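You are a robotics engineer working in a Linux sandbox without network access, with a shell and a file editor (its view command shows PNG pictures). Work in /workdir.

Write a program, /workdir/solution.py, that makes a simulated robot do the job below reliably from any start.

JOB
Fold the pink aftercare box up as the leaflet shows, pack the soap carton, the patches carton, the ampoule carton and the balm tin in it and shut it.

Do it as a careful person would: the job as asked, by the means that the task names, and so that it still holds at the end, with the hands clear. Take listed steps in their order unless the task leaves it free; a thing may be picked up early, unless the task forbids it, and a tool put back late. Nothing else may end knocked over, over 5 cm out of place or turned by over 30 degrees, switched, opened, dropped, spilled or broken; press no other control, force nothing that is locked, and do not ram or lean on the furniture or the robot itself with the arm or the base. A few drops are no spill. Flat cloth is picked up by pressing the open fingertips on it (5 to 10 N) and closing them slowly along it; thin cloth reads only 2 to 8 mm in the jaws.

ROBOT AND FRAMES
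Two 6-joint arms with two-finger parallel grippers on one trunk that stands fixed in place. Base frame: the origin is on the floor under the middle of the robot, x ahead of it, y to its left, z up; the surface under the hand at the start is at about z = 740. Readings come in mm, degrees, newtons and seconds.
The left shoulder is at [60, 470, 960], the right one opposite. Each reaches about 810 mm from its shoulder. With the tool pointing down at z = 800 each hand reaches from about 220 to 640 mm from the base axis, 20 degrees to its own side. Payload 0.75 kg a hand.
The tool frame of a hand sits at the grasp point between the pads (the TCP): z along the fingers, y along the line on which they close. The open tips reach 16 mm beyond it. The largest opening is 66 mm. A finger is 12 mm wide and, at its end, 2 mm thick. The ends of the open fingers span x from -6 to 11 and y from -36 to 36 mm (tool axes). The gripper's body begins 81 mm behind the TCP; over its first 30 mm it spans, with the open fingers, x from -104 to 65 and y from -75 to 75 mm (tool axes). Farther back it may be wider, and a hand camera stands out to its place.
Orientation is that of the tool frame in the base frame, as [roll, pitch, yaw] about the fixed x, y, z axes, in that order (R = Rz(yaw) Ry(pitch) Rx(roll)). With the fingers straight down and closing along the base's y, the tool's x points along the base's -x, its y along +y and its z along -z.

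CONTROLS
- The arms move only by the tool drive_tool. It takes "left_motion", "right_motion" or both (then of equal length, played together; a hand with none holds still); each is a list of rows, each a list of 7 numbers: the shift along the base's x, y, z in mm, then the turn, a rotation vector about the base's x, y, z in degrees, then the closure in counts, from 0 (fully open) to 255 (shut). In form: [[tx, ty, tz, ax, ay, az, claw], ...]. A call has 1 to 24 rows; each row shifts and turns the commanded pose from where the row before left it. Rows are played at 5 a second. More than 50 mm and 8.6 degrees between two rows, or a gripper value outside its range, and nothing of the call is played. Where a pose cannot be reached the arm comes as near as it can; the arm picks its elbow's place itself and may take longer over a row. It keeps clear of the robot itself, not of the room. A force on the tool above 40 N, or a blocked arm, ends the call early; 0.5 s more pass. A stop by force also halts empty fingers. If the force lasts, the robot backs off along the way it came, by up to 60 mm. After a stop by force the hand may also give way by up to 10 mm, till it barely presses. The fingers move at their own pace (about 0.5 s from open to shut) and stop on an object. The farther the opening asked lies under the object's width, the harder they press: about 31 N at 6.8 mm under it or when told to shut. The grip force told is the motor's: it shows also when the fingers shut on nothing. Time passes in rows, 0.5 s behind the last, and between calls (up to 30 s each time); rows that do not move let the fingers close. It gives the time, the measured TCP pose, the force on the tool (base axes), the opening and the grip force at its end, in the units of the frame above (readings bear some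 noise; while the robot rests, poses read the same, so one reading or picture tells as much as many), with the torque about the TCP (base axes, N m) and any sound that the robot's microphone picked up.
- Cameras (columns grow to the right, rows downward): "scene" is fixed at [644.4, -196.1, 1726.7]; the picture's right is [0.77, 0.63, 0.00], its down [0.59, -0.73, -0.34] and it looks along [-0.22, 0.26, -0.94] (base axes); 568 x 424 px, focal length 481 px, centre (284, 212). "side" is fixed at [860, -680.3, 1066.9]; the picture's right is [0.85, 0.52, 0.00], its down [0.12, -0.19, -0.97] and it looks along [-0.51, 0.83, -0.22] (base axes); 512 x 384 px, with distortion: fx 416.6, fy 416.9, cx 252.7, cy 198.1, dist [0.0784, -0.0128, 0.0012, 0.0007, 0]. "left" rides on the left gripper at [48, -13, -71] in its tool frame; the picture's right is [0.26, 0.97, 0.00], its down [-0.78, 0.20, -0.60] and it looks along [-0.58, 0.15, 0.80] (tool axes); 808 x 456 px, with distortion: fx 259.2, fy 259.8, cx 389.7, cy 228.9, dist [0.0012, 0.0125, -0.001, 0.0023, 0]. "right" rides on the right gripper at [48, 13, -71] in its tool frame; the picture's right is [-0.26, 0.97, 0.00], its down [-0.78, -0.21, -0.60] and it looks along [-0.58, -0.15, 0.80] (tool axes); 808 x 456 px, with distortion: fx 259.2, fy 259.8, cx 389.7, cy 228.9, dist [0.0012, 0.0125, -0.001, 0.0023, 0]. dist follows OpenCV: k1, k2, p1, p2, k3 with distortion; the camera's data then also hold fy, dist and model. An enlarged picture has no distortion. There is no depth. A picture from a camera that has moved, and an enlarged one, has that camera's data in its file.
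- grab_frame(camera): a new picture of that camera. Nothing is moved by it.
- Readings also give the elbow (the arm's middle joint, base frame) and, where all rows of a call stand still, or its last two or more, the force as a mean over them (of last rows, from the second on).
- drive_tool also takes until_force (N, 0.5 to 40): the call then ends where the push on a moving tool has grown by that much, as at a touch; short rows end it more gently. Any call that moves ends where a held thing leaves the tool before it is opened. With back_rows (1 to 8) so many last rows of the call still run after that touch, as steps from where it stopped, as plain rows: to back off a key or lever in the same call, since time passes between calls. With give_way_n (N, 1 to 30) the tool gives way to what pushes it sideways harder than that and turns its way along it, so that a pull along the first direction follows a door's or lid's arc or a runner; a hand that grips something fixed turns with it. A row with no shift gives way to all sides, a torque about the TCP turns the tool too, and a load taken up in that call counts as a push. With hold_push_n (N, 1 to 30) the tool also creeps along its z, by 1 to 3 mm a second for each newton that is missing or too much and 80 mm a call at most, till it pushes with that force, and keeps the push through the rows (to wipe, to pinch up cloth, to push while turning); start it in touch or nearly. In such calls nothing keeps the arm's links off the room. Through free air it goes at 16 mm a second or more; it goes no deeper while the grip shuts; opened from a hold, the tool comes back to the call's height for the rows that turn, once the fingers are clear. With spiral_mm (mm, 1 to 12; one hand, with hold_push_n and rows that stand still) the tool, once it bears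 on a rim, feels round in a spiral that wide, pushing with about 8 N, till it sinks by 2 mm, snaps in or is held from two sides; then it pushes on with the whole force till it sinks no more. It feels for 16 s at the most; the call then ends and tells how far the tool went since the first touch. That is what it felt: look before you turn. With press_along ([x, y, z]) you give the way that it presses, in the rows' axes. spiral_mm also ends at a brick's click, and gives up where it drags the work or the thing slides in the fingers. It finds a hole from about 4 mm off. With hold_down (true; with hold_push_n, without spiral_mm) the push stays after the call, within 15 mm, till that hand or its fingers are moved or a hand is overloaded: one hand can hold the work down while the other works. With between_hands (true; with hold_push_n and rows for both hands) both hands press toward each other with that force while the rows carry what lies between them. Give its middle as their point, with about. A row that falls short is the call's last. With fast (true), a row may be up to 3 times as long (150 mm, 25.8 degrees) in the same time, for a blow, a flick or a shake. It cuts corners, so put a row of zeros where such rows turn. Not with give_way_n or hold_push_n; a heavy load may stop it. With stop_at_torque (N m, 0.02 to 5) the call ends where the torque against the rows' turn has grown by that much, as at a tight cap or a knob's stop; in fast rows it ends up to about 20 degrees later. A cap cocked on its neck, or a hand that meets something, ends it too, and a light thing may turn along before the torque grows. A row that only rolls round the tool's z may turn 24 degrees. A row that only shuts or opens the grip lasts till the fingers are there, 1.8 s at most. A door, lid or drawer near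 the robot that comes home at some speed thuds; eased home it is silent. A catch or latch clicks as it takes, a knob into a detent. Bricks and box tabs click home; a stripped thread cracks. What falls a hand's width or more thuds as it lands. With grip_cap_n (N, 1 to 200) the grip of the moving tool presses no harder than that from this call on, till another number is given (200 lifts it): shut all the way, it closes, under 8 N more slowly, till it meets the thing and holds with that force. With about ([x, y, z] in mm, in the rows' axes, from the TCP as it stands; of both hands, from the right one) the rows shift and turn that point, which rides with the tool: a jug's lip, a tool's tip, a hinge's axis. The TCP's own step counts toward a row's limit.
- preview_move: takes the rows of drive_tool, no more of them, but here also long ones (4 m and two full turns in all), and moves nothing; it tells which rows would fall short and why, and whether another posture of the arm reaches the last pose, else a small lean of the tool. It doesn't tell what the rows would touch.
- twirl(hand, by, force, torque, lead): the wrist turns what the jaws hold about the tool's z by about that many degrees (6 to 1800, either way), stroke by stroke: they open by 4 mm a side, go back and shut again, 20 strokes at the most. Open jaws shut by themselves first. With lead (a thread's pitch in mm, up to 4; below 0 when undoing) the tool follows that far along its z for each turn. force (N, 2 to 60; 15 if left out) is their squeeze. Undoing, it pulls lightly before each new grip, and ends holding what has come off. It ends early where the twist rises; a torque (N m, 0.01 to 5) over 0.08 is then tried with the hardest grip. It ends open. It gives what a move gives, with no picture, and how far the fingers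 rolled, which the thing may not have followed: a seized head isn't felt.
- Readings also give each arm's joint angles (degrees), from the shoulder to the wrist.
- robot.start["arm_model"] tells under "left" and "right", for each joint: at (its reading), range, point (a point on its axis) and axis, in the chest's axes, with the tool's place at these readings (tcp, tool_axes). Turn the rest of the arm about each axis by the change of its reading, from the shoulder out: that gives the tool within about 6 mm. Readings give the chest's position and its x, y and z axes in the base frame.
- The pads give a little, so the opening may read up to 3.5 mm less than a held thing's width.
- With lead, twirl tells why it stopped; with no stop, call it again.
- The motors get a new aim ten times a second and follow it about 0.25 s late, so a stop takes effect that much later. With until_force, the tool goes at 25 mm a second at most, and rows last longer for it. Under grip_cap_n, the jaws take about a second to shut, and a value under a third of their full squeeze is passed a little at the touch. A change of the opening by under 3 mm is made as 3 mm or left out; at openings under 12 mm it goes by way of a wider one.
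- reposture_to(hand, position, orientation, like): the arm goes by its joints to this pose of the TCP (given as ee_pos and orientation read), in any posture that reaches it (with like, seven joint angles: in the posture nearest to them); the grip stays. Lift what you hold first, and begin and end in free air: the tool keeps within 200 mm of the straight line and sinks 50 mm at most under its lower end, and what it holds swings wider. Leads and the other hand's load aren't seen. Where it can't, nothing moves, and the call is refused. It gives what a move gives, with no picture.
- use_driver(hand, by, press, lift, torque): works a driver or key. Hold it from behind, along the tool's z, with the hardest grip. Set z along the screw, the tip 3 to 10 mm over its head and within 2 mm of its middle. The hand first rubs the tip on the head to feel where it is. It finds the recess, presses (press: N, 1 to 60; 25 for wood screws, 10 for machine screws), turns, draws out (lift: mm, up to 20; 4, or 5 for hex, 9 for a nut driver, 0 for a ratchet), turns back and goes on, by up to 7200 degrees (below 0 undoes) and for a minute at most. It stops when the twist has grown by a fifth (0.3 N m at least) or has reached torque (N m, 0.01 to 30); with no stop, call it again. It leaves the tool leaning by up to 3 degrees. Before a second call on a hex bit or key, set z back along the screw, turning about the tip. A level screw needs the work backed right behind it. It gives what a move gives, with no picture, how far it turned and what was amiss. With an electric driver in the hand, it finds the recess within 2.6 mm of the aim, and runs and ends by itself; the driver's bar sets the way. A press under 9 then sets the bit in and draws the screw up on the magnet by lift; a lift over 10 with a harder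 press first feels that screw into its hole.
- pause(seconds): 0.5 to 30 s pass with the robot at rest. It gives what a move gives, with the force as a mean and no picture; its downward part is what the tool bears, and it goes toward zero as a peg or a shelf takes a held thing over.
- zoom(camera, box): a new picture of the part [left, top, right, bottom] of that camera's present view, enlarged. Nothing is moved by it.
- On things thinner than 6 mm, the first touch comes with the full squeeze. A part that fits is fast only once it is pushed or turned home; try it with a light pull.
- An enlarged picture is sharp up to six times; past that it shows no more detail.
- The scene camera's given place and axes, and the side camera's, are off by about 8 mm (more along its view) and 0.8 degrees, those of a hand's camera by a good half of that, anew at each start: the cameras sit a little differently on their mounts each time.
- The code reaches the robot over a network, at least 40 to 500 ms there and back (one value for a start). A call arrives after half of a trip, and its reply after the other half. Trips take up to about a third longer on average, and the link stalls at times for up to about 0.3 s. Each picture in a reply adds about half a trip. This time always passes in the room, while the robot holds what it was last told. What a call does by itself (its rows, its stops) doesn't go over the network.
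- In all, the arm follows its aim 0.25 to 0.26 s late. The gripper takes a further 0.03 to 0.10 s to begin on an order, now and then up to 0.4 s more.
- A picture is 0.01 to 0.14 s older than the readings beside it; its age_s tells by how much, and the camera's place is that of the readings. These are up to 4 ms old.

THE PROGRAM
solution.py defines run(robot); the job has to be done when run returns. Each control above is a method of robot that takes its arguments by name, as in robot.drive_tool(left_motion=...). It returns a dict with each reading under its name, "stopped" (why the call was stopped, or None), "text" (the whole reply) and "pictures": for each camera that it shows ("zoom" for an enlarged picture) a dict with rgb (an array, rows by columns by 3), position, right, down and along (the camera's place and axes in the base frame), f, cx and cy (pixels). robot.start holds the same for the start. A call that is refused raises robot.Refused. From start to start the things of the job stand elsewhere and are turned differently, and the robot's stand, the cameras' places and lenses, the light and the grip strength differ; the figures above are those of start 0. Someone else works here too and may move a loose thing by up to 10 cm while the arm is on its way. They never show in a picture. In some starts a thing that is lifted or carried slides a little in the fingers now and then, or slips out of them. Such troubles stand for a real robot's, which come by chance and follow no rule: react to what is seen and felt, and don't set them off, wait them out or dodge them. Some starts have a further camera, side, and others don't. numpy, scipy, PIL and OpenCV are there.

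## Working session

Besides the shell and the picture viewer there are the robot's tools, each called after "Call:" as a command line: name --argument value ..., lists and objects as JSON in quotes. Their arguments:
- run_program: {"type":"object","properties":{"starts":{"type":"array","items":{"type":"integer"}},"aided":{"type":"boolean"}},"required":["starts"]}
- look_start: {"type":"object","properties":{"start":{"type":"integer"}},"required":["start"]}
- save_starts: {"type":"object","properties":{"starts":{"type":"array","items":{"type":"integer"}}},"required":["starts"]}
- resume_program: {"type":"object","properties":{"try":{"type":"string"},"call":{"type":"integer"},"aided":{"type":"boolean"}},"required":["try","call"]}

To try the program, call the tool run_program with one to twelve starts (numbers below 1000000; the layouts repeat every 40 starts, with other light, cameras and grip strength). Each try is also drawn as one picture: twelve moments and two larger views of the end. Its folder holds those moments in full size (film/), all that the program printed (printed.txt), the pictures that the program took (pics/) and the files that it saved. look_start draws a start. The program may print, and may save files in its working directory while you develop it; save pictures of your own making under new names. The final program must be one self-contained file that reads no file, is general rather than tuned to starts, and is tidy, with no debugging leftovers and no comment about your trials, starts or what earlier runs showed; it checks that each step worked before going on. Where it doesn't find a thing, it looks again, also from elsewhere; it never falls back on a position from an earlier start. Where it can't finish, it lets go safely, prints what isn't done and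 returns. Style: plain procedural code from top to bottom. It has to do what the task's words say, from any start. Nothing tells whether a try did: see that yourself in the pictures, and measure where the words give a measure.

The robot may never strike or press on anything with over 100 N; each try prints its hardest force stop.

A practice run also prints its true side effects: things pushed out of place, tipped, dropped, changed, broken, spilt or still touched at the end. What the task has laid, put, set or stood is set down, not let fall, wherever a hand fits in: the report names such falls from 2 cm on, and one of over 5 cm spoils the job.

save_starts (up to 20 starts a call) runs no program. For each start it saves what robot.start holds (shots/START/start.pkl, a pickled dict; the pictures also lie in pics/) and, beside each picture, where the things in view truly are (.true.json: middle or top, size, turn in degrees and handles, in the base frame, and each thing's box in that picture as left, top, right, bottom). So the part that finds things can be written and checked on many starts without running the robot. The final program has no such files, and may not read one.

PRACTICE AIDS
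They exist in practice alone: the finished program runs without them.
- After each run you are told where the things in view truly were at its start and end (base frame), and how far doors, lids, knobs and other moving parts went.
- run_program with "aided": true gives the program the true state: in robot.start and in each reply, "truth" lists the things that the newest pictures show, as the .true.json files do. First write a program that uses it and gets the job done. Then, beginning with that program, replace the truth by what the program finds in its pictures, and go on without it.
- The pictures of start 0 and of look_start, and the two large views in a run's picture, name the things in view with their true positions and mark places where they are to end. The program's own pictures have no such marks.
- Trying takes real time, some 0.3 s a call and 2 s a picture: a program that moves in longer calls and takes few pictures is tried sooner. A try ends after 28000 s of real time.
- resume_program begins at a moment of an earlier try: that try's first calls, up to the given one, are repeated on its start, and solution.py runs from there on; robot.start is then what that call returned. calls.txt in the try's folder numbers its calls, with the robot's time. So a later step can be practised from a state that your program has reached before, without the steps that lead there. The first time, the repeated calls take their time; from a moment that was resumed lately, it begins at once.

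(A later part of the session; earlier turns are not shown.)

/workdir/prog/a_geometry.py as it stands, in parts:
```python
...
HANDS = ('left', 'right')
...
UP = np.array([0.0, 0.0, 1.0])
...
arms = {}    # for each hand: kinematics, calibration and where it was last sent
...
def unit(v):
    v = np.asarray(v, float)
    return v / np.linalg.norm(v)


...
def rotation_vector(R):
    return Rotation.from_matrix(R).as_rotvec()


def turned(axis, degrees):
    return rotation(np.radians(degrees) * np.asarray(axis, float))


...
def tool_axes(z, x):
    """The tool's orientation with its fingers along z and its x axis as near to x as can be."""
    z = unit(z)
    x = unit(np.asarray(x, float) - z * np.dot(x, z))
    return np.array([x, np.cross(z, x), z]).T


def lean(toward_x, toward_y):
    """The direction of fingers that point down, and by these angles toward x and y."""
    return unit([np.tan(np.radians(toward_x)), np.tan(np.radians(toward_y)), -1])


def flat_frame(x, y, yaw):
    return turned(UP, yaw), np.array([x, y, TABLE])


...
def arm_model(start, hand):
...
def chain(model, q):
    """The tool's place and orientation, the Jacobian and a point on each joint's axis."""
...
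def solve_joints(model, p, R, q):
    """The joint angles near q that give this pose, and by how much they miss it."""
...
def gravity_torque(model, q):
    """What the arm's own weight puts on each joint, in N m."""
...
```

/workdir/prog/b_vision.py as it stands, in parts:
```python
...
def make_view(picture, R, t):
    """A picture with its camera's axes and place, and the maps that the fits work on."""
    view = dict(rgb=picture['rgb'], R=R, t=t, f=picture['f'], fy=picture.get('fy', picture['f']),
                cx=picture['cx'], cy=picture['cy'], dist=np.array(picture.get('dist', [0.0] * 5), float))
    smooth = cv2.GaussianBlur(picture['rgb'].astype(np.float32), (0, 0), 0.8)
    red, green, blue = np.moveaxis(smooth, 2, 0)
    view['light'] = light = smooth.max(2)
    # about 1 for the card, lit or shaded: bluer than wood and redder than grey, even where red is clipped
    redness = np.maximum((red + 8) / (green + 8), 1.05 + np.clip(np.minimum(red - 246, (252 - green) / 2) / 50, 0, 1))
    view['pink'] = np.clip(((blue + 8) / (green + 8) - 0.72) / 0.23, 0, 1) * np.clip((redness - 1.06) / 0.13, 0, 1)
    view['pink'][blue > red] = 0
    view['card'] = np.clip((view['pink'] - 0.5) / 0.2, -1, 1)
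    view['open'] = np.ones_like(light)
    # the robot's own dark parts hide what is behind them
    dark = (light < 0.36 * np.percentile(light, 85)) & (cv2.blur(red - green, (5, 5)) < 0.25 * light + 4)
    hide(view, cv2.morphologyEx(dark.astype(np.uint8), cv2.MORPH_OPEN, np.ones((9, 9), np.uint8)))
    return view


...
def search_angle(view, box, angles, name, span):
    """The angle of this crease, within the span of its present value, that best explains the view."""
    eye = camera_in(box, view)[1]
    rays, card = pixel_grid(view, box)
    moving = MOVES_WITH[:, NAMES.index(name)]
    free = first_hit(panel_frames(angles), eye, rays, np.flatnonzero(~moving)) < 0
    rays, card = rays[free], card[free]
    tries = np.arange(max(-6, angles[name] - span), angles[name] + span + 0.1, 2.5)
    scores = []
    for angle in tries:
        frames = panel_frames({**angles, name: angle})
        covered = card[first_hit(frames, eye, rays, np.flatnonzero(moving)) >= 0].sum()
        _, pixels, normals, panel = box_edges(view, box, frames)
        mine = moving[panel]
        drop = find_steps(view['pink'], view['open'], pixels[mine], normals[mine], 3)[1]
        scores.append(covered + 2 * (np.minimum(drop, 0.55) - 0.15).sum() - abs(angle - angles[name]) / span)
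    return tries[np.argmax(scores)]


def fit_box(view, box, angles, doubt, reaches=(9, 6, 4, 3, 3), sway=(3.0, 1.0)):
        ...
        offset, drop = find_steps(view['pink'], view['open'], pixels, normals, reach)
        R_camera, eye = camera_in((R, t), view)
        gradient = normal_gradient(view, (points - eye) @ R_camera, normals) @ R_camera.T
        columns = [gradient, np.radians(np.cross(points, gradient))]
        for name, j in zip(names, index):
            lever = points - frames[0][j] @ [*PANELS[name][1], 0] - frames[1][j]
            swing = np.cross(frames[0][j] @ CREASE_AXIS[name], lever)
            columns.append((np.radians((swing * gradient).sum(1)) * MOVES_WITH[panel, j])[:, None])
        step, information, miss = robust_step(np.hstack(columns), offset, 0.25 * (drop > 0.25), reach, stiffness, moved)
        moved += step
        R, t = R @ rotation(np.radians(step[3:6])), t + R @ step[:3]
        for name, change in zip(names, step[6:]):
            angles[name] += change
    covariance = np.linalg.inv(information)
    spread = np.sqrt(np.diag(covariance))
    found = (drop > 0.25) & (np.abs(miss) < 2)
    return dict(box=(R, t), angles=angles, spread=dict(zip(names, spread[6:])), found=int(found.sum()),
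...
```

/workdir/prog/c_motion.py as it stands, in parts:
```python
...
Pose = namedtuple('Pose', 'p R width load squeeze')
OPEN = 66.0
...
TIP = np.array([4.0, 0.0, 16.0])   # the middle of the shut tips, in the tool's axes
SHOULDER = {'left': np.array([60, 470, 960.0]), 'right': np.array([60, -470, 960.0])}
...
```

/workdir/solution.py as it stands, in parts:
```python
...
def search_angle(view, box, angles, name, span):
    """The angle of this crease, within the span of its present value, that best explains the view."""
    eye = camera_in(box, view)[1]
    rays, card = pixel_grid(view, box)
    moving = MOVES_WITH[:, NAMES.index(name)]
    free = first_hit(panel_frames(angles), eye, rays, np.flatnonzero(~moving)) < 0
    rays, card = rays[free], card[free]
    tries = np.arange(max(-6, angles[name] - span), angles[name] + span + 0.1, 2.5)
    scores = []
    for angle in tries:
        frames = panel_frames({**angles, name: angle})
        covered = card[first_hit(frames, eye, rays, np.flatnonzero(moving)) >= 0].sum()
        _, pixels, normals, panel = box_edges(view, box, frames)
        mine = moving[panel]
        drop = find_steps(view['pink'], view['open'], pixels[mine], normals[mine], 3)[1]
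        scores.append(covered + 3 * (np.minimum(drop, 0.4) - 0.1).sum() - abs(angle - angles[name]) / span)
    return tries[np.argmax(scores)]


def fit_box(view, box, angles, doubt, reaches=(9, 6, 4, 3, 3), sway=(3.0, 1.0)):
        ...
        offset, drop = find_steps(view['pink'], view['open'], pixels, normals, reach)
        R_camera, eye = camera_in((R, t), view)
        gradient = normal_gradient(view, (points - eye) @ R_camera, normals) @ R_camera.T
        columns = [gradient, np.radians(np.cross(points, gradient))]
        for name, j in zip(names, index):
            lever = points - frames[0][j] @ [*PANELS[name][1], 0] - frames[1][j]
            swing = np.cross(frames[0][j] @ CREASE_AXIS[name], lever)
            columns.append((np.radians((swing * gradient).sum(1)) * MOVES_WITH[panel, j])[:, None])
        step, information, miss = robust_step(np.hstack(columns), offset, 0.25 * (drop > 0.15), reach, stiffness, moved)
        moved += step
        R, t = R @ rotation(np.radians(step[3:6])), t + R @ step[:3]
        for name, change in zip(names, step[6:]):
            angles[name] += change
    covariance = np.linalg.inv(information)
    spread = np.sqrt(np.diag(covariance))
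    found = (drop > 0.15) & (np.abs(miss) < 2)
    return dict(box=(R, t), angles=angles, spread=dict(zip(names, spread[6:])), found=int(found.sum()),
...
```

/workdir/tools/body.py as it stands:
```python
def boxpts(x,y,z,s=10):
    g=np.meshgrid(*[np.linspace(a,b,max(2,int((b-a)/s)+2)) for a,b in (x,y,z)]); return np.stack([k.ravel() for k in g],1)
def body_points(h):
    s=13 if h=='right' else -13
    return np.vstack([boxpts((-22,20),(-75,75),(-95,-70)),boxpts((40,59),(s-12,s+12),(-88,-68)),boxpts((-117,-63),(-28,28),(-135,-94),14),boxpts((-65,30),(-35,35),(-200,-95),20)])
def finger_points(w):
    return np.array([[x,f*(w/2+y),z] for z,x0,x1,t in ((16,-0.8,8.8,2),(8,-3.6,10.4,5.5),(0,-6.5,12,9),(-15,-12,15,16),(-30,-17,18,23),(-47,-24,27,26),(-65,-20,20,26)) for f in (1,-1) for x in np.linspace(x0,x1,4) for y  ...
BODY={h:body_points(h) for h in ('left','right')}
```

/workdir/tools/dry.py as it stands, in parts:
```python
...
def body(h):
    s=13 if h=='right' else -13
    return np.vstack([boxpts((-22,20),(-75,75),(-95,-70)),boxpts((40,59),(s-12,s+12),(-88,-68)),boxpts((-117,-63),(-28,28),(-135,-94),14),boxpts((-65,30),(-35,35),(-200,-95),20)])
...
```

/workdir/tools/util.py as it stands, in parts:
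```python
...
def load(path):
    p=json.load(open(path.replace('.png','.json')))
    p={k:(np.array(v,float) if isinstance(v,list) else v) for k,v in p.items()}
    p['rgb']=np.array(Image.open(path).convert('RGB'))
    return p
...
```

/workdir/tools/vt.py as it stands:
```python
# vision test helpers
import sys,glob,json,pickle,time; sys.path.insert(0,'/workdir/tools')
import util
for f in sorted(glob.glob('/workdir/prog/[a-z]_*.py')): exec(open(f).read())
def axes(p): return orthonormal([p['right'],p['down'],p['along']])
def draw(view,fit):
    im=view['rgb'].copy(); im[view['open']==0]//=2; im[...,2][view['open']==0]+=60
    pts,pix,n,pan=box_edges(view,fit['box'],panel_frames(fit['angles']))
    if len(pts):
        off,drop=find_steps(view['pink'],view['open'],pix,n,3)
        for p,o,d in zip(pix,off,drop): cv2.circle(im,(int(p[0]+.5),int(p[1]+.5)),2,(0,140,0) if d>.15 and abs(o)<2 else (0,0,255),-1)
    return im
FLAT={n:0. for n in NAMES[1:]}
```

View /tmp/a.png

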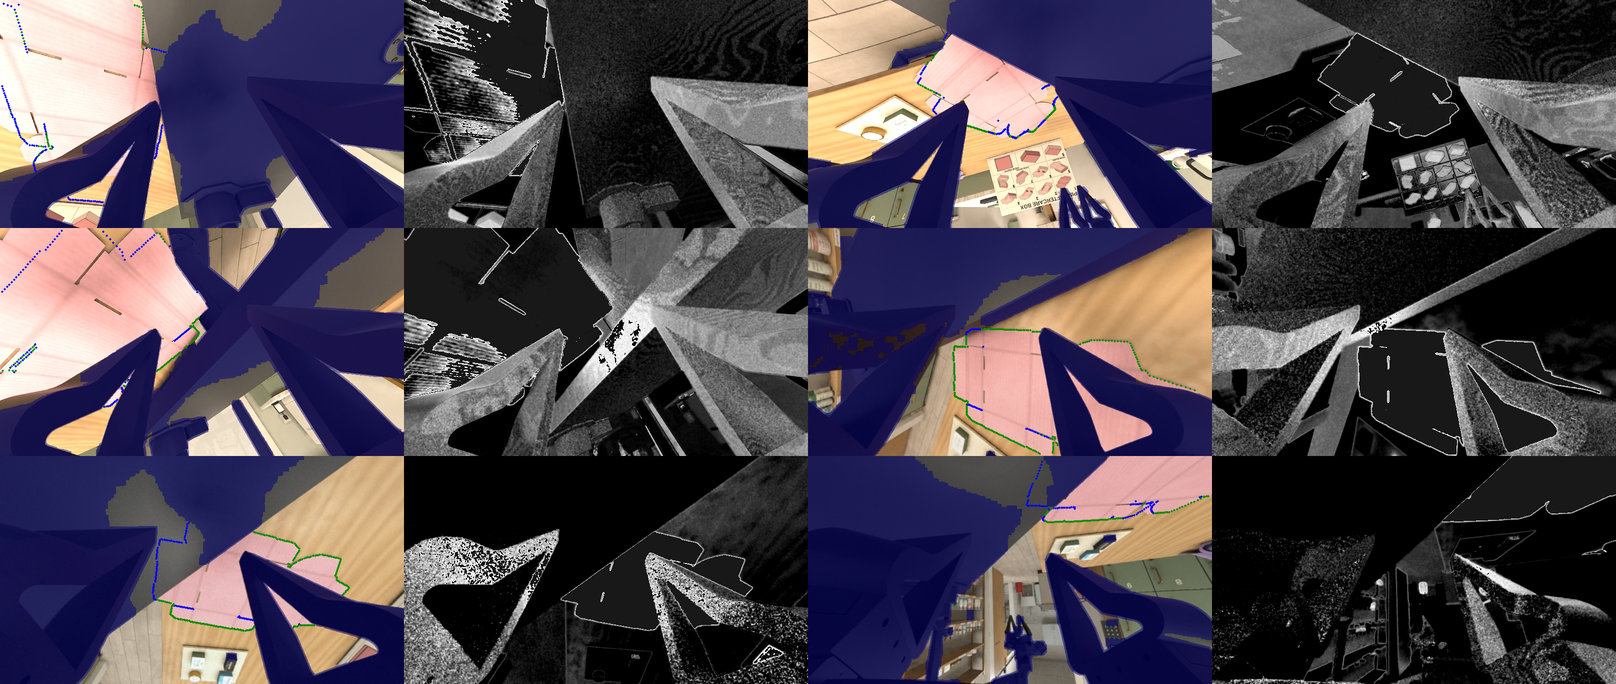

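```bash
cd /workdir && python3 - <<'EOF'
s=open('prog/b_vision.py').read()
a=s.index("    # about 1 for the card"); b=s.index("    view['open'] = np.ones_like")
s=s[:a]+'''    # red clips first in a bright picture; on card and wood alike it lies a third above green
    red = np.maximum(red, green * (1 + np.clip(np.minimum(red - 246, (256 - green) / 3) / 20, 0, 0.33)) * (red > 246))
    # about 0.7 for the card, lit or shaded, and about 0 for wood and greys
    colour = red - smooth.min(2)
    view['pink'] = np.clip((red + blue - 2 * green) / (colour + 15), 0, 0.8) * (blue < red)
    view['card'] = np.clip((view['pink'] - 0.35) / 0.15, -1, 1)
'''+s[b:]
s=s.replace("(drop > 0.25)","(drop > 0.15)").replace("(np.minimum(drop, 0.55) - 0.15)","(np.minimum(drop, 0.4) - 0.1)").replace("covered + 2 *","covered + 3 *")
s=s.replace("(light < 0.36 * np.percentile(light, 85)) & (cv2.blur(red - green, (5, 5)) < 0.25 * light + 4)","(light < 0.48 * np.percentile(light, 85)) & (cv2.blur(colour, (5, 5)) < 0.3 * light + 4)")
open('prog/b_vision.py','w').write(s)
EOF
python3 /tmp/t4.py | grep share
cat > /tmp/t8.py <<'EOF'
exec(open('/workdir/tools/vt.py').read()); np.set_printoptions(suppress=True,linewidth=170)
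D=pickle.load(open('/workdir/exp/caldata.pkl','rb'))
def sight(r):
    p,R,J,_=chain(r['model'],r['q']); Rs,ts=r['fit']['box']; T=np.kron(np.eye(2),Rs); C=T@r['fit']['covariance']@T.T
    A=np.vstack([J[:3]+np.cross(J[3:].T,ts-p).T,np.degrees(J[3:])])*np.pi/180
    return A,np.r_[ts-r['B'][1],np.degrees(rotation_vector(Rs@r['B'][0].T))],C,J,p,R
Bx=np.eye(6)[:,[0,1,5]]
def solve(rows,feat,prior,sig,verbose=False):
    X=[];Y=[];K=[]
    for r in rows:
        A,e,C,J,p,R=sight(r); g=gravity_torque(r['model'],r['q']); F=feat(r,g); n=F.shape[1]
        Rm=R@r['mount'][0]; cam=p+R@r['mount'][1]; ts=r['fit']['box'][1]
        Mt=np.c_[np.vstack([R,np.zeros((3,3))]),np.vstack([np.cross(R.T,ts-(p+R@TIP)).T*np.pi/180,R])]
        x=np.zeros((6,2*(n+6)+3)); k=(r['h']=='right')*(n+6); x[:,k:k+n]=A@F; x[:,k+n:k+n+6]=Mt; x[:,-3:]=-Bx
        L=np.linalg.cholesky(np.linalg.inv(C*.25+A@np.diag(sig**2)@A.T+np.diag([.1,.1,.1,.003,.003,.003]))).T; X.append(L@x); Y.append(-L@e); K.append((x,e,A,ts,p+R@TIP,C))
    P=np.r_[prior,[.7]*3,[.3]*3,prior,[.7]*3,[.3]*3,1,1,.5]; w=np.ones(len(X))
    for it in range(4):
        Xs=np.vstack([x*k for x,k in zip(X,w)]); Ys=np.concatenate([y*k for y,k in zip(Y,w)]); c=np.linalg.solve(Xs.T@Xs+np.diag(1/P**2),Xs.T@Ys); chi=np.array([((x@c-y)**2).sum() for x,y in zip(X,Y)]); w=1/np.sqrt(1+chi/20)
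    res=np.array([x@c+e for x,e,*_ in K]); tip=np.array([d[:3]+np.cross(np.radians(d[3:]),k[4]-k[3]) for d,k in zip(res,K)])
    qr=np.array([np.linalg.solve(k[2].T@np.linalg.inv(k[5])@k[2]+np.eye(6),k[2].T@np.linalg.inv(k[5])@d) for d,k in zip(res,K)])
    return c,n,np.median(chi),1.48*np.median(abs(tip),0),1.48*np.median(abs(res[:,3:]),0),qr
if __name__=='__main__':
  sig=np.array([.15,.15,.15,.3,.3,.3])
  for name,feat,prior in (('off',lambda r,g:np.eye(6),[2]*6),('off+flex',lambda r,g:np.c_[np.eye(6),np.diag(g)[:,1:5]],[2]*6+[.3,.3,2,2]),
     ('off+flex+play',lambda r,g:np.c_[np.eye(6),np.diag(g)[:,1:5],np.diag(np.tanh(g/0.03))[:,3:5]],[2]*6+[.3,.3,2,2,1,1]),
     ('+way',lambda r,g:np.c_[np.eye(6),np.diag(g)[:,1:5],np.diag(np.tanh(g/0.03))[:,3:5],np.diag(r['arm']['way'])],[2]*6+[.3,.3,2,2,1,1]+[.5]*6)):
    print(name)
    for s,rows in D.items():
        rows=[r for r in rows if r['fit']['share']>.8 and r['fit']['sure']<1.5]
        c,n,chi,tip,ang,qr=solve(rows,feat,np.array(prior),sig); print(' ',s,len(rows),round(chi,1),'tip',tip.round(1),'ang',ang.round(2),'q',(1.48*np.median(abs(qr),0)).round(2))
        if name in('off','+way'): print('    L',c[:n].round(2),c[n:n+6].round(1),'\n    R',c[n+6:2*n+6].round(2),c[2*n+6:2*n+12].round(1))
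EOF
python3 /tmp/t8.py
```

```text
share [0.85 0.86 0.87 0.88 0.88 0.89] sure [1.94 2.55 4.16]
share [0.84 0.84 0.85 0.85 0.86 0.87] sure [2.12 2.9  2.91]
share [0.76 0.77 0.82 0.84 0.84 0.85] sure [2.5  2.8  3.56]
share [0.81 0.83 0.85 0.85 0.87 0.89] sure [4.12 4.82 6.08]
share [0.39 0.52 0.83 0.83 0.83 0.86] sure [1.57 1.61 4.92]
off
  5 53 2.5 tip [1.3 0.9 1. ] ang [0.19 0.26 0.11] q [0.15 0.14 0.27 0.18 0.26 0.27]
    L [-0.31  0.05  0.15  0.61 -0.65 -2.78] [-0.1 -0.3 -0.8 -0.  -0.2  0.1] 
    R [-0.15 -0.22  0.51  0.75 -1.24  1.48] [-0.1  0.1  0.1  0.1 -0.1  0. ]
  1 56 2.8 tip [0.9 1.1 1. ] ang [0.23 0.2  0.11] q [0.14 0.13 0.2  0.13 0.22 0.22]
    L [ 0.19  0.31 -0.38 -0.52  0.1   0.68] [-0.7  0.3  0.4  0.  -0.2 -0. ] 
    R [ 0.23  0.31 -0.32 -0.69 -0.07  0.67] [-0.2 -0.1 -0.4  0.   0.   0. ]
  2 51 1.5 tip [0.7 0.7 1. ] ang [0.13 0.15 0.12] q [0.06 0.12 0.16 0.1  0.21 0.14]
    L [-0.03  0.23 -0.46  0.67 -0.36  2.31] [-0.2  0.4  0.1 -0.1 -0.  -0.1] 
    R [ 0.07  0.53 -0.49 -1.    0.52  0.88] [-0.3  0.1 -0.5 -0.  -0.2  0. ]
  3 53 1.6 tip [0.9 0.7 1.2] ang [0.18 0.14 0.09] q [0.12 0.12 0.14 0.12 0.15 0.19]
    L [ 1.87  0.31 -0.3  -3.88 -0.92 -2.84] [-0.7 -0.3 -0.4 -0.   0.2  0.1] 
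    R [ 0.12  0.3  -0.59 -1.2   1.34 -0.6 ] [-0.7  0.3 -0.9 -0.2 -0.  -0. ]
  6 56 4.9 tip [1.1 1.3 1. ] ang [0.23 0.23 0.14] q [0.12 0.26 0.37 0.19 0.25 0.29]
    L [-0.59  0.36 -0.23 -0.09  0.55  0.63] [-0.1  0.2 -0.4 -0.1 -0.1 -0. ] 
    R [ 1.79 -0.09 -0.03 -3.02 -2.59 -1.68] [-0.1  0.2  0.7  0.  -0.2 -0. ]
off+flex
  5 53 2.4 tip [1.2 0.9 0.9] ang [0.19 0.25 0.12] q [0.14 0.14 0.26 0.17 0.23 0.27]
  1 56 2.3 tip [1.  0.9 0.7] ang [0.2  0.18 0.11] q [0.12 0.11 0.15 0.12 0.19 0.23]
  2 51 1.2 tip [0.6 0.7 0.8] ang [0.15 0.13 0.1 ] q [0.07 0.12 0.18 0.11 0.2  0.13]
  3 53 1.4 tip [0.9 0.7 0.9] ang [0.18 0.16 0.09] q [0.12 0.1  0.14 0.11 0.15 0.2 ]
  6 56 3.8 tip [1.2 1.4 1.1] ang [0.16 0.24 0.13] q [0.13 0.23 0.37 0.16 0.22 0.27]
off+flex+play
  5 53 2.5 tip [1.2 0.9 0.9] ang [0.16 0.24 0.11] q [0.14 0.14 0.25 0.15 0.22 0.28]
  1 56 2.3 tip [1.1 0.9 0.7] ang [0.2  0.17 0.11] q [0.12 0.11 0.15 0.12 0.2  0.23]
  2 51 1.3 tip [0.7 0.6 0.9] ang [0.15 0.14 0.1 ] q [0.07 0.12 0.19 0.09 0.21 0.13]
  3 53 1.4 tip [0.9 0.7 0.9] ang [0.16 0.15 0.09] q [0.12 0.1  0.13 0.11 0.14 0.2 ]
  6 56 3.8 tip [1.3 1.4 1. ] ang [0.18 0.24 0.13] q [0.13 0.23 0.35 0.17 0.25 0.26]
+way
  5 53 2.4 tip [1.1 1.  1. ] ang [0.16 0.21 0.12] q [0.14 0.11 0.24 0.14 0.22 0.28]
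    L [-0.32  0.42 -0.11  0.61 -0.73 -2.82 -0.05  0.08  0.42 -0.26 -0.08  0.02  0.   -0.02 -0.09 -0.01 -0.06  0.02] [-0.1 -0.3 -1.  -0.  -0.1  0.1] 
    R [-0.17  0.14 -0.77  0.73 -1.22  1.49 -0.04  0.32 -0.1  -0.36 -0.06 -0.09 -0.02  0.01 -0.01  0.   -0.02  0.02] [-0.   0.2 -0.1  0.1 -0.   0. ]
  1 56 2.4 tip [1.  1.1 0.7] ang [0.22 0.16 0.13] q [0.14 0.1  0.18 0.13 0.19 0.23]
    L [ 0.19  0.77 -0.95 -0.52 -0.02  0.67 -0.06  0.16 -0.2   0.28 -0.02 -0.   -0.05 -0.06 -0.09 -0.02 -0.02 -0.  ] [-0.7  0.3 -0.2  0.1 -0.2 -0. ] 
    R [ 0.2   0.36 -1.01 -0.69 -0.1   0.62 -0.01  0.18  0.12  0.1   0.02 -0.02 -0.02 -0.02  0.03  0.03  0.05 -0.04] [-0.2 -0.1 -0.4  0.   0.   0. ]
  2 51 1.2 tip [0.6 0.6 0.8] ang [0.13 0.14 0.1 ] q [0.07 0.12 0.19 0.09 0.2  0.14]
    L [-0.03  0.6  -0.38  0.67 -0.42  2.32 -0.05 -0.01  0.2   0.04 -0.06  0.02  0.01 -0.01 -0.09  0.01 -0.01  0.01] [-0.1  0.4 -0.2 -0.1 -0.  -0.1] 
    R [ 0.07  0.86 -0.95 -1.01  0.46  0.89 -0.04  0.12 -0.04  0.34 -0.01 -0.02 -0.01  0.01  0.    0.    0.02  0.01] [-0.3  0.1 -0.6 -0.1 -0.2  0. ]
  3 53 1.4 tip [0.9 0.6 0.8] ang [0.2  0.18 0.1 ] q [0.13 0.11 0.16 0.1  0.14 0.18]
    L [ 1.84  0.97 -0.3  -3.88 -0.98 -2.87 -0.08 -0.    0.13 -0.08 -0.02 -0.03 -0.03  0.01 -0.08 -0.03 -0.03 -0.02] [-0.5 -0.3 -0.7 -0.1  0.2  0.1] 
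    R [ 0.11  0.68 -0.78 -1.22  1.32 -0.58 -0.04  0.04 -0.07  0.11 -0.02  0.01 -0.03  0.01  0.06  0.02  0.04  0.02] [-0.7  0.3 -1.  -0.2  0.  -0. ]
  6 56 3.2 tip [1.  1.3 1.1] ang [0.18 0.21 0.19] q [0.11 0.2  0.29 0.17 0.22 0.26]
    L [-0.55  1.1  -0.66 -0.13  0.42  0.61 -0.09  0.09 -0.36 -0.61 -0.05  0.13 -0.09 -0.08 -0.16 -0.02 -0.07  0.02] [-0.1  0.1 -1.  -0.1 -0.  -0. ] 
    R [ 1.7  -0.19 -0.01 -3.   -2.59 -1.73  0.    0.02  0.3   0.16  0.02 -0.08 -0.01  0.02  0.03  0.02  0.01  0.05] [-0.3  0.1  0.7  0.  -0.2 -0. ]
```

```bash
cd /workdir && cat >> prog/d_looking.py <<'EOF'


def facing_pose(hand, target, distance, forward, sideways, roll):
    """The pose whose camera has this point in the clear, at that distance.

    The fingers lean away from the shoulder and to the left by these angles, and are rolled about their line.
    """
    outward = unit((target - SHOULDER[hand]) * (1, 1, 0))
    z = np.array([outward, np.cross(UP, outward), UP]).T @ lean(forward, sideways)
    R = tool_axes(z, turned(UP, roll) @ -outward)
    eye = target - distance * R @ unit((-0.28, 0, 1))
    return Pose(eye - R @ (48, 0, -71), R, OPEN, np.zeros(6), 0)
EOF
cat > /tmp/t9.py <<'EOF'
exec(open('/workdir/tools/vt.py').read()); exec(open('/workdir/tools/body.py').read()); np.set_printoptions(suppress=True,linewidth=170)
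S=pickle.load(open('/workdir/shots/5/start.pkl','rb')); rng=np.random.default_rng(0)
boxes=[flat_frame(*b) for b in ((338,120,-45),(285,70,-80),(390,180,-13),(285,180,-60),(390,70,-30),(390,180,-80),(285,70,-13))]
for h in HANDS:
    arms[h]=dict(model=arm_model(S,h)); M=arms[h]['model']; cands=[]
    for f in ((-20,0,20) if h=='left' else (5,20,35)):
        for sd in (-30,-15,0,15,30):
            for roll in (-70,-35,0,35,70):
                for dist in (260,340):
                    ok=True; As=[]
                    for B in boxes:
                        t=B[1]+B[0]@(0,30,0) if h=='left' else B[1]+B[0]@(20,-20,0); P=facing_pose(h,t,dist,f,sd,roll)
                        q,miss=solve_joints(M,P.p,P.R,[.7*(1 if h=='left' else -1),.5,1.6,0,1,0]); p,R,J,at=chain(M,q); b=np.vstack([BODY[h],finger_points(66)])@R.T+p
                        eye=p+R@(48,0,-71); k=(833-740)/(eye[2]-740)
                        if miss>1 or q[4]<.3 or q[4]>2.05 or np.linalg.norm(at[4]-at[1])>585 or np.hypot(np.maximum(b[:,0]-190,0),np.maximum(b[:,2]-833,0)).min()<35 or b[:,2].min()<810 or eye[0]<215: ok=False; break
                        if not As: As=[np.radians(np.vstack([J[:3]+np.cross(J[3:].T,B[1]-p).T,np.degrees(J[3:])])),q]
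                    if ok: cands.append(((dist,f,sd,roll),*As))
    Bx=np.eye(6)[:,[0,1,5]]; sig=np.diag(np.array([.15,.15,.25,.2,.25,.25])**2)
    info=[]
    for c,A,q in cands: H=np.c_[A,-Bx]; info.append(H.T@np.linalg.inv(A@sig@A.T+np.diag([.3,.3,.5,.03,.03,.01]))@H)
    P0=np.diag(1/np.array([1,.5,.5,2,1.5,2,50,50,20])**2); best=(9,None)
    for n in (4,5,6):
      best=(99,None)
      for it in range(8):
        idx=list(rng.integers(len(cands),size=n))
        for rep in range(3*n):
            base=P0+sum(info[i] for k,i in enumerate(idx) if k!=rep%n); sc=[np.diag(np.linalg.inv(base+I))[:6]@[2,4,2,1,1,1] for I in info]; idx[rep%n]=int(np.argmin(sc))
        if min(sc)<best[0]: best=(min(sc),idx)
      print(h,len(cands),[cands[i][0] for i in best[1]],np.sqrt(np.diag(np.linalg.inv(P0+sum(info[i] for i in best[1])))).round(2))
EOF
python3 /tmp/t9.py
```

```text
left 57 [(260, 0, 30, -70), (340, 20, -30, -70), (340, 20, -30, -70), (260, 0, 30, -70)] [0.99 0.19 0.26 0.13 0.17 0.22 6.12 4.86 1.  ]
left 57 [(260, 0, 30, -70), (340, 20, -30, -35), (260, 0, 30, -70), (340, 20, -30, -70), (260, 0, 30, -70)] [0.99 0.18 0.24 0.11 0.15 0.2  6.09 4.86 1.  ]
left 57 [(260, 0, 30, -70), (340, 20, -30, -70), (260, 0, 30, -70), (340, 20, -30, -70), (260, 0, 30, -70), (340, 20, -30, -35)] [0.99 0.16 0.23 0.1  0.14 0.18 6.09 4.84 1.  ]
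right 18 [(260, 20, 0, 35), (260, 20, 0, 35), (340, 35, 30, 35), (340, 35, 30, 35)] [ 0.97  0.23  0.35  0.18  0.22  0.33 10.15  4.86  1.01]
right 18 [(340, 35, 30, 35), (260, 20, 0, 35), (340, 35, 30, 35), (260, 20, 0, 35), (260, 35, 30, 35)] [ 0.97  0.22  0.33  0.16  0.2   0.31 10.15  4.84  1.01]
right 18 [(260, 20, 0, 35), (340, 35, 30, 35), (340, 35, 30, 35), (260, 35, 15, 0), (340, 35, 30, 35), (260, 20, 0, 35)] [ 0.97  0.21  0.31  0.15  0.19  0.29 10.13  4.83  1.  ]
```

```bash
cd /workdir && ls runs/036_start5 | head -20; tail -n 30 exp/e6.py | cut -c1-260; for r in 033 036 037 038 040 041 046 048; do echo == $r; grep -v "^   grip" runs/${r}_start5/log.txt | cut -c1-200 | head -14; done
```

```text
calls.txt
film
film.png
log.txt
pics
printed.txt
solution.py
st_fl.pkl
st_fr.pkl
def main(robot):
    resume(robot,BLOB)
    tr=truth2(); shut(tr.get('bw',33),tr.get('bw',33)+tr.get('lid',14),tr.get('lf',55)); park('right'); wait(30); LOG(truth2()); wait(30); LOG(truth2()); mark('shut')
== 033
V 1.4 -1.9 -0.1 0.2 -3.5
s1 {'rs': 52, 'ls': 80}
rel {'rs': 26, 'ls': 80} [338. 164.]
20.4 [(67, 30, 56, 52.1, 3.2, 8), (83, 42, 50, 45.5, 0.4, 13), (91, 44, 46, 43.6, 9.9, 23), (99, 44, 40, 43.6, 10.5, 20), (108, 44, 34, 43.6, 10.1, 22)]
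s {'rs': 66, 'ls': 80} [322. 175.]
rel {'rs': 36, 'ls': 80, 'lfe': 3} [313. 187.]
18.9 [(81, 38, 49, 42.6, 0.1, 10), (90, 44, 46, 39.6, 0.0, 23), (99, 44, 39, 36.6, 0.2, 23), (108, 44, 32, 29.7, 0.1, 24), (117, 44, 25, 20.8, 0.1, 19)]
s {'rs': 124, 'ls': 80, 'lfe': 4} [312. 189.]
rel {'rs': 69, 'ls': 80, 'lfe': 2} [313. 190.]
35.8 [(116, 43, 38, 36.0, 0.0, 26), (124, 44, 32, 30.4, 0.0, 26), (140, 43, 23, 23.8, 5.7, 21)]
s {'rs': 143, 'rfe': -18, 'rbe': -18, 'ls': 80, 'lfe': 2} [313. 190.]
rel {'rs': 84, 'rfe': -6, 'rbe': -6, 'ls': 80, 'lfe': 3} [312. 191.]
box [368.0, 147.0, 742.0] -25.0
MARK sides 238
== 036
e60 {'rfe': 61, 'wt': 1, 'ls': 80, 'rs': 86, 'rbe': -6}
e90 {'rfe': 96, 'wt': 1, 'rs': 81, 'ls': 80, 'rbe': -6, 'lfe': 1}
egoal {'rfe': 134, 'rs': 78, 'wt': 1, 'ls': 80, 'rbe': -6}
 286 {'box': [375.0, 115.0, 741.0, -30.0, 0], 'rfe': 134, 'rs': 78, 'wt': 1, 'ls': 80, 'rbe': -6} ('l', [-5.8, 45.3, 3.1], [-0.5, 0.2, 22.9]) ('r', [52.6, -37.1, 16.5], [-3.5, -5.7, 2.7])
rel {'rfe': 79, 'ls': 80, 'rbe': -6, 'wt': 1, 'rs': 78} [375. 115.]
MARK fr 289
e60 {'lfe': 60, 'wt': 1, 'ls': 92, 'rfe': 79, 'rbe': -6, 'rs': 78}
e90 {'lfe': 96, 'wt': 1, 'rfe': 79, 'ls': 81, 'rbe': -6, 'rs': 78}
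egoal {'lfe': 134, 'ls': 77, 'wt': 1, 'rfe': 79, 'rbe': -6, 'rs': 78}
 298 {'box': [374.0, 115.0, 741.0, -30.0, 0], 'lfe': 134, 'ls': 77, 'wt': 1, 'rfe': 79, 'rbe': -6, 'rs': 78} ('l', [-5.2, 45.9, 3.1], [-1.4, 0.0, 25.6]) ('r', [-54.7, -37.5, 16.6], [-5.6, -9.0, 2.2])
rel {'lfe': 79, 'ls': 77, 'rbe': -6, 'wt': 1, 'rs': 78, 'rfe': 79} [374. 115.]
MARK fl 301
== 037
V 1.1 -1.8 -0.0 0.8 -3.4
s1 {'iw': 16, 'wt': 33, 'lfe': 79, 'rfe': 79, 'ls': 77, 'rs': 78, 'rbe': -6}
rel {'iw': 3, 'wt': 14, 'lfe': 79, 'rfe': 79, 'ls': 77, 'rs': 78, 'rbe': -6} [377. 119.]
box [370.0, 103.0, 742.0] -31.0
MARK iw 325
touch {'iw': 2, 'wt': 11, 'ls': 77, 'rfe': 79, 'lfe': 78}
T90 {'iw': 14, 'wt': 34, 'ls': 77, 'fw': 43, 'rfe': 79, 'lfe': 78}
 331 {'box': [371.0, 101.0, 741.0, -31.0, 0], 'iw': 14, 'wt': 34, 'ls': 77, 'fw': 43, 'rfe': 79, 'lfe': 78} ('l', [-51.7, 51.8, 3.1], [-0.1, 1.8, 26.2]) ('r', [6.8, -105.0, 77.8], [-5.4, -9.3, 2.9])
T205 {'iw': 73, 'wt': 26, 'fw': 92, 'ls': 81, 'rfe': 96, 'lfe': 99, 'rs': 81}
 335 {'box': [373.0, 102.0, 741.0, -30.0, 0], 'iw': 73, 'wt': 26, 'fw': 91, 'ls': 81, 'rfe': 96, 'lfe': 99, 'rs': 81} ('l', [-51.7, 52.0, 2.8], [-0.2, 2.3, 25.6]) ('r', [4.9, -30.2, 60.1], [-4.7, -9.3
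rel {'ls': 81, 'iw': 47, 'wt': 17, 'fw': 51, 'rfe': 82, 'lfe': 80} [373. 102.]
 339 {'box': [373.0, 102.0, 741.0, -30.0, 0], 'ls': 81, 'iw': 47, 'wt': 17, 'fw': 51, 'rfe': 82, 'lfe': 80} ('l', [-51.8, 51.7, 2.9], [-1.9, 3.4, 30.0]) ('r', [6.9, -102.8, 119.4], [4.7, 8.2, -2.3])
MARK up 339
T205 {'wt': 23, 'iw': 77, 'fw': 92, 'rfe': 98, 'ls': 81, 'lfe': 97, 'rs': 81}
== 038
touch {'iw': 2, 'wt': 11, 'ls': 77, 'rfe': 79, 'lfe': 78}
T90 {'iw': 14, 'wt': 34, 'ls': 77, 'fw': 43, 'rfe': 79, 'lfe': 78}
T170 {'iw': 42, 'wt': 32, 'ls': 78, 'fw': 92, 'rfe': 98, 'lfe': 101, 'rs': 79}
rel {'iw': 22, 'ls': 78, 'wt': 17, 'fw': 51, 'rfe': 79, 'lfe': 79} [371. 101.]
MARK up 335
T195 {'wt': 19, 'iw': 68, 'fw': 92, 'rfe': 95, 'ls': 78, 'lfe': 98, 'rs': 78} [  5.2 -31.4  60. ] [-10.7, -16.9, 18.0] 64.0 0.1
T195 {'wt': 26, 'iw': 68, 'fw': 92, 'rfe': 96, 'ls': 80, 'lfe': 99, 'rs': 80} [  5.2 -31.4  60. ] [-10.7, -16.9, 18.0] 64.0 0.1
held {'wt': 26, 'iw': 75, 'fw': 91, 'rfe': 96, 'ls': 81, 'lfe': 98, 'rs': 81} [  5.2 -27.6  51.9] [-6.6, -11.7, 16.3] 44.2 0.1
MARK held 342
225 {'iw': 97, 'wt': 25, 'fw': 91, 'rfe': 92, 'ls': 83, 'lfe': 92, 'rs': 82} [  5.  -28.3  37.3] [-4.5, -7.4, 17.4] 39.6 0.1
240 {'iw': 103, 'wt': 28, 'fw': 89, 'rfe': 89, 'ls': 83, 'lfe': 89, 'rs': 83} [  5.2 -31.9  33.4] [6.0, 10.8, 12.1] 35.3 7.2
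255 {'iw': 108, 'wt': 30, 'fw': 89, 'rfe': 89, 'ls': 84, 'lfe': 89, 'rs': 84} [  5.5 -35.1  29.8] [7.5, 14.7, 10.6] 32.3 8.6
 349 {'box': [372.0, 102.0, 741.0, -31.0, 0], 'iw': 108, 'wt': 30, 'fw': 89, 'rfe': 89, 'ls': 84, 'lfe': 89, 'rs': 84} ('l', [-51.7, 50.8, 2.8], [-1.0, 1.8, 28.7]) ('r', [5.5, -35.1, 29.8], [7.5, 14.7
MARK deep 349
== 040
cap12 {'iw': 121, 'fw': 90, 'wt': 57, 'ls': 88, 'rs': 88, 'rbe': -6} [  5.6 -57.   13.1] 9.2 11.8 [-51.8  51.2   2.9] [0.1, 2.2, 27.1]
touch {'iw': 119, 'fw': 90, 'wt': 61, 'ls': 88, 'rs': 88, 'bw': -1, 'rbe': -6} [  5.6 -57.9  12.8] 8.6 11.1 [-71.  -61.1  55.2] [-1.5, 1.1, 7.9]
MARK ridge 357
5 {'iw': 116, 'fw': 90, 'wt': 63, 'ls': 88, 'rs': 88, 'bw': -1, 'rbe': -6} [  5.5 -58.   12.7] 8.6 12.1 [-70.8 -62.1  55.2] [-1.9, 3.4, 15.0]
10 {'fw': 90, 'iw': 112, 'wt': 68, 'ls': 88, 'rs': 88, 'bw': -1, 'rbe': -6} [  5.6 -57.8  12.2] 8.6 12.1 [-70.7 -61.   54.7] [0.9, 0.1, 15.0]
 364 {'box': [372.0, 102.0, 742.0, -31.0, 0], 'fw': 90, 'iw': 112, 'wt': 68, 'rfe': 90, 'ls': 88, 'rs': 88, 'bw': -1, 'rbe': -6} ('l', [-70.7, -61.0, 54.7], [0.9, 0.1, 15.0]) ('r', [5.6, -57.8, 12.2],
15 {'fw': 90, 'iw': 100, 'wt': 80, 'ls': 89, 'rs': 89, 'rbe': -6} [  5.6 -57.7  10.7] 8.9 12.9 [-70.9 -60.2  53.3] [1.6, 0.1, 18.4]
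20 {'fw': 90, 'iw': 100, 'wt': 80, 'ls': 89, 'rs': 89, 'rbe': -6} [  5.6 -57.7  10.6] 8.9 12.1 [-70.9 -60.2  53.3] [2.1, -1.3, 22.0]
25 {'fw': 90, 'iw': 99, 'wt': 82, 'ls': 89, 'rs': 89, 'rbe': -6} [  5.6 -57.7  10.6] 8.9 12.7 [-71.  -60.1  53.2] [1.7, 0.0, 25.4]
 374 {'box': [372.0, 102.0, 742.0, -31.0, 0], 'fw': 90, 'iw': 99, 'wt': 82, 'rfe': 90, 'ls': 89, 'rs': 89, 'rbe': -6} ('l', [-71.0, -60.1, 53.2], [1.7, 0.0, 25.4]) ('r', [5.6, -57.7, 10.6], [-3.1, -4.
up {'fw': 90, 'iw': 97, 'wt': 84, 'rs': 89, 'ls': 89, 'rbe': -6} [  5.4 -57.8  10.2] 8.9 12.8 [-112.1   29.6  130.6] [3.2, -4.6, -1.6]
rel {'wt': 82, 'iw': 97, 'fw': 90, 'rs': 89, 'ls': 89, 'rbe': -6} [374. 103.]
 382 {'box': [374.0, 103.0, 742.0, -31.0, 0], 'wt': 82, 'iw': 97, 'fw': 90, 'rfe': 90, 'rs': 89, 'ls': 89, 'rbe': -6} ('l', [-113.9, 27.8, 131.1], [2.6, -5.3, -2.8]) ('r', [7.1, -43.5, 80.6], [6.5, 11
MARK rolled 382
== 041
{'iw': 96, 'fw': 90, 'wt': 85, 'ls': 89, 'rs': 89, 'rbe': -6} [2.0, -1.7, 30.8]
{'iw': 96, 'fw': 90, 'wt': 85, 'rs': 89, 'ls': 89, 'rbe': -6}
carried [363. 104. 740.] -18.0
MARK hold 396
e60 {'iw': 96, 'fw': 90, 'wt': 85, 'lbe': 58, 'bw': -1, 'rbe': -6}
e90 {'iw': 96, 'fw': 90, 'wt': 85, 'lbe': 96, 'bw': -1, 'rbe': -6}
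egoal {'iw': 96, 'fw': 90, 'wt': 85, 'lbe': 147, 'bw': -1, 'rbe': -6}
rel {'iw': 96, 'fw': 90, 'wt': 85, 'lbe': 86, 'rbe': -6} [363. 104.]
e60 {'iw': 96, 'fw': 90, 'wt': 85, 'rbe': 65, 'lbe': 86}
e90 {'iw': 96, 'fw': 90, 'wt': 85, 'rbe': 97, 'lbe': 86}
egoal {'iw': 96, 'fw': 90, 'wt': 85, 'rbe': 142, 'lbe': 86}
rel {'iw': 96, 'fw': 90, 'wt': 85, 'rbe': 82, 'lbe': 86} [363. 103.]
 417 {'box': [363.0, 103.0, 742.0, -18.0, 0], 'iw': 96, 'fw': 90, 'wt': 85, 'rfe': 90, 'rbe': 82, 'rs': 89, 'ls': 89, 'lbe': 86} ('l', [52.4, 92.9, 84.5], [-0.3, 1.4, -3.8]) ('r', [7.1, -61.8, 16.1], 
MARK be 417
== 046
[366. 109. 740.]
V 1.7 -1.0 0.0 0.2 -3.4
s1 {'rlw': 12}
rel {'rlw': 12} [368. 113.]
20.9 [(64, 36, 54, 52.5, 6.3, 10), (81, 44, 48, 48.5, 6.6, 23), (89, 44, 43, 48.5, 7.3, 26)]
s {'rlw': 68} [367. 112.]
rel {'rlw': 38} [363. 113.]
20.1 [(73, 26, 45, 40.9, 0.0, 13), (90, 36, 39, 32.7, 0.1, 13), (108, 44, 31, 27.1, 0.1, 29), (116, 44, 25, 21.1, 0.2, 25), (125, 44, 18, 15.5, 0.0, 27), (134, 44, 15, 11.2, 0.0, 25)]
s {'rlw': 156} [363. 113.]
rel {'rlw': 91} [363. 112.]
46 [(122, 32, 39, 36.6, 0.0, 16), (138, 35, 32, 29.7, 0.1, 24), (146, 33, 28, 25.4, 0.1, 21)]
s {'rlw': 153} [363. 112.]
rel {'rlw': 91} [363. 113.]
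MARK rw 467
== 048
{'lf': 84, 'lid': 14, 'llw': 87, 'bw': 11}
70 {'lid': 34, 'lf': 84, 'rlw': 91, 'llw': 87, 'bw': 36} [356.  79.] [  1.9 137.7 110.6] [6.8, -0.5, -5.2]
108 {'lid': 31, 'lf': 84, 'llw': 87, 'rlw': 91, 'bw': 74} [356.  79.] [1.000e-01 6.540e+01 1.286e+02] [-5.4, 5.0, -0.1]
 588 {'box': [356.0, 79.0, 744.0, -24.0, 2], 'iw': 97, 'fw': 90, 'wt': 84, 'lid': 31, 'rfe': 90, 'lf': 84, 'llw': 87, 'rlw': 91, 'rs': 89, 'bw': 74} ('l', [0.1, 65.4, 128.6], [-5.4, 5.0, -0.1]) ('r', 
rel {'lf': 84, 'bw': 36, 'lid': 16}
carried [320.  32. 740.] -46.0
MARK open 601
soap [-46. -11.  13.] -46.0 [315.  29. 740.]
press [-7.7, -4.3, 11.4]
[8.0, 4.5, -4.2]
[6.3, 6.2, -3.9]
[5.0, 4.5, -3.8]
{'soap': [275.0, 55.0, 753.0, -46.0], 'patches': [605.0, -112.0, 771.0, -46.0], 'ampoule': [559.0, -18.0, 757.0, -46.0], 'balm': [549.0, -166.0, 757.0, -46.0]}
unreachable right 62 [ 607. -114.  772.] [33. 69. 15.  0. 92. 79.]
```

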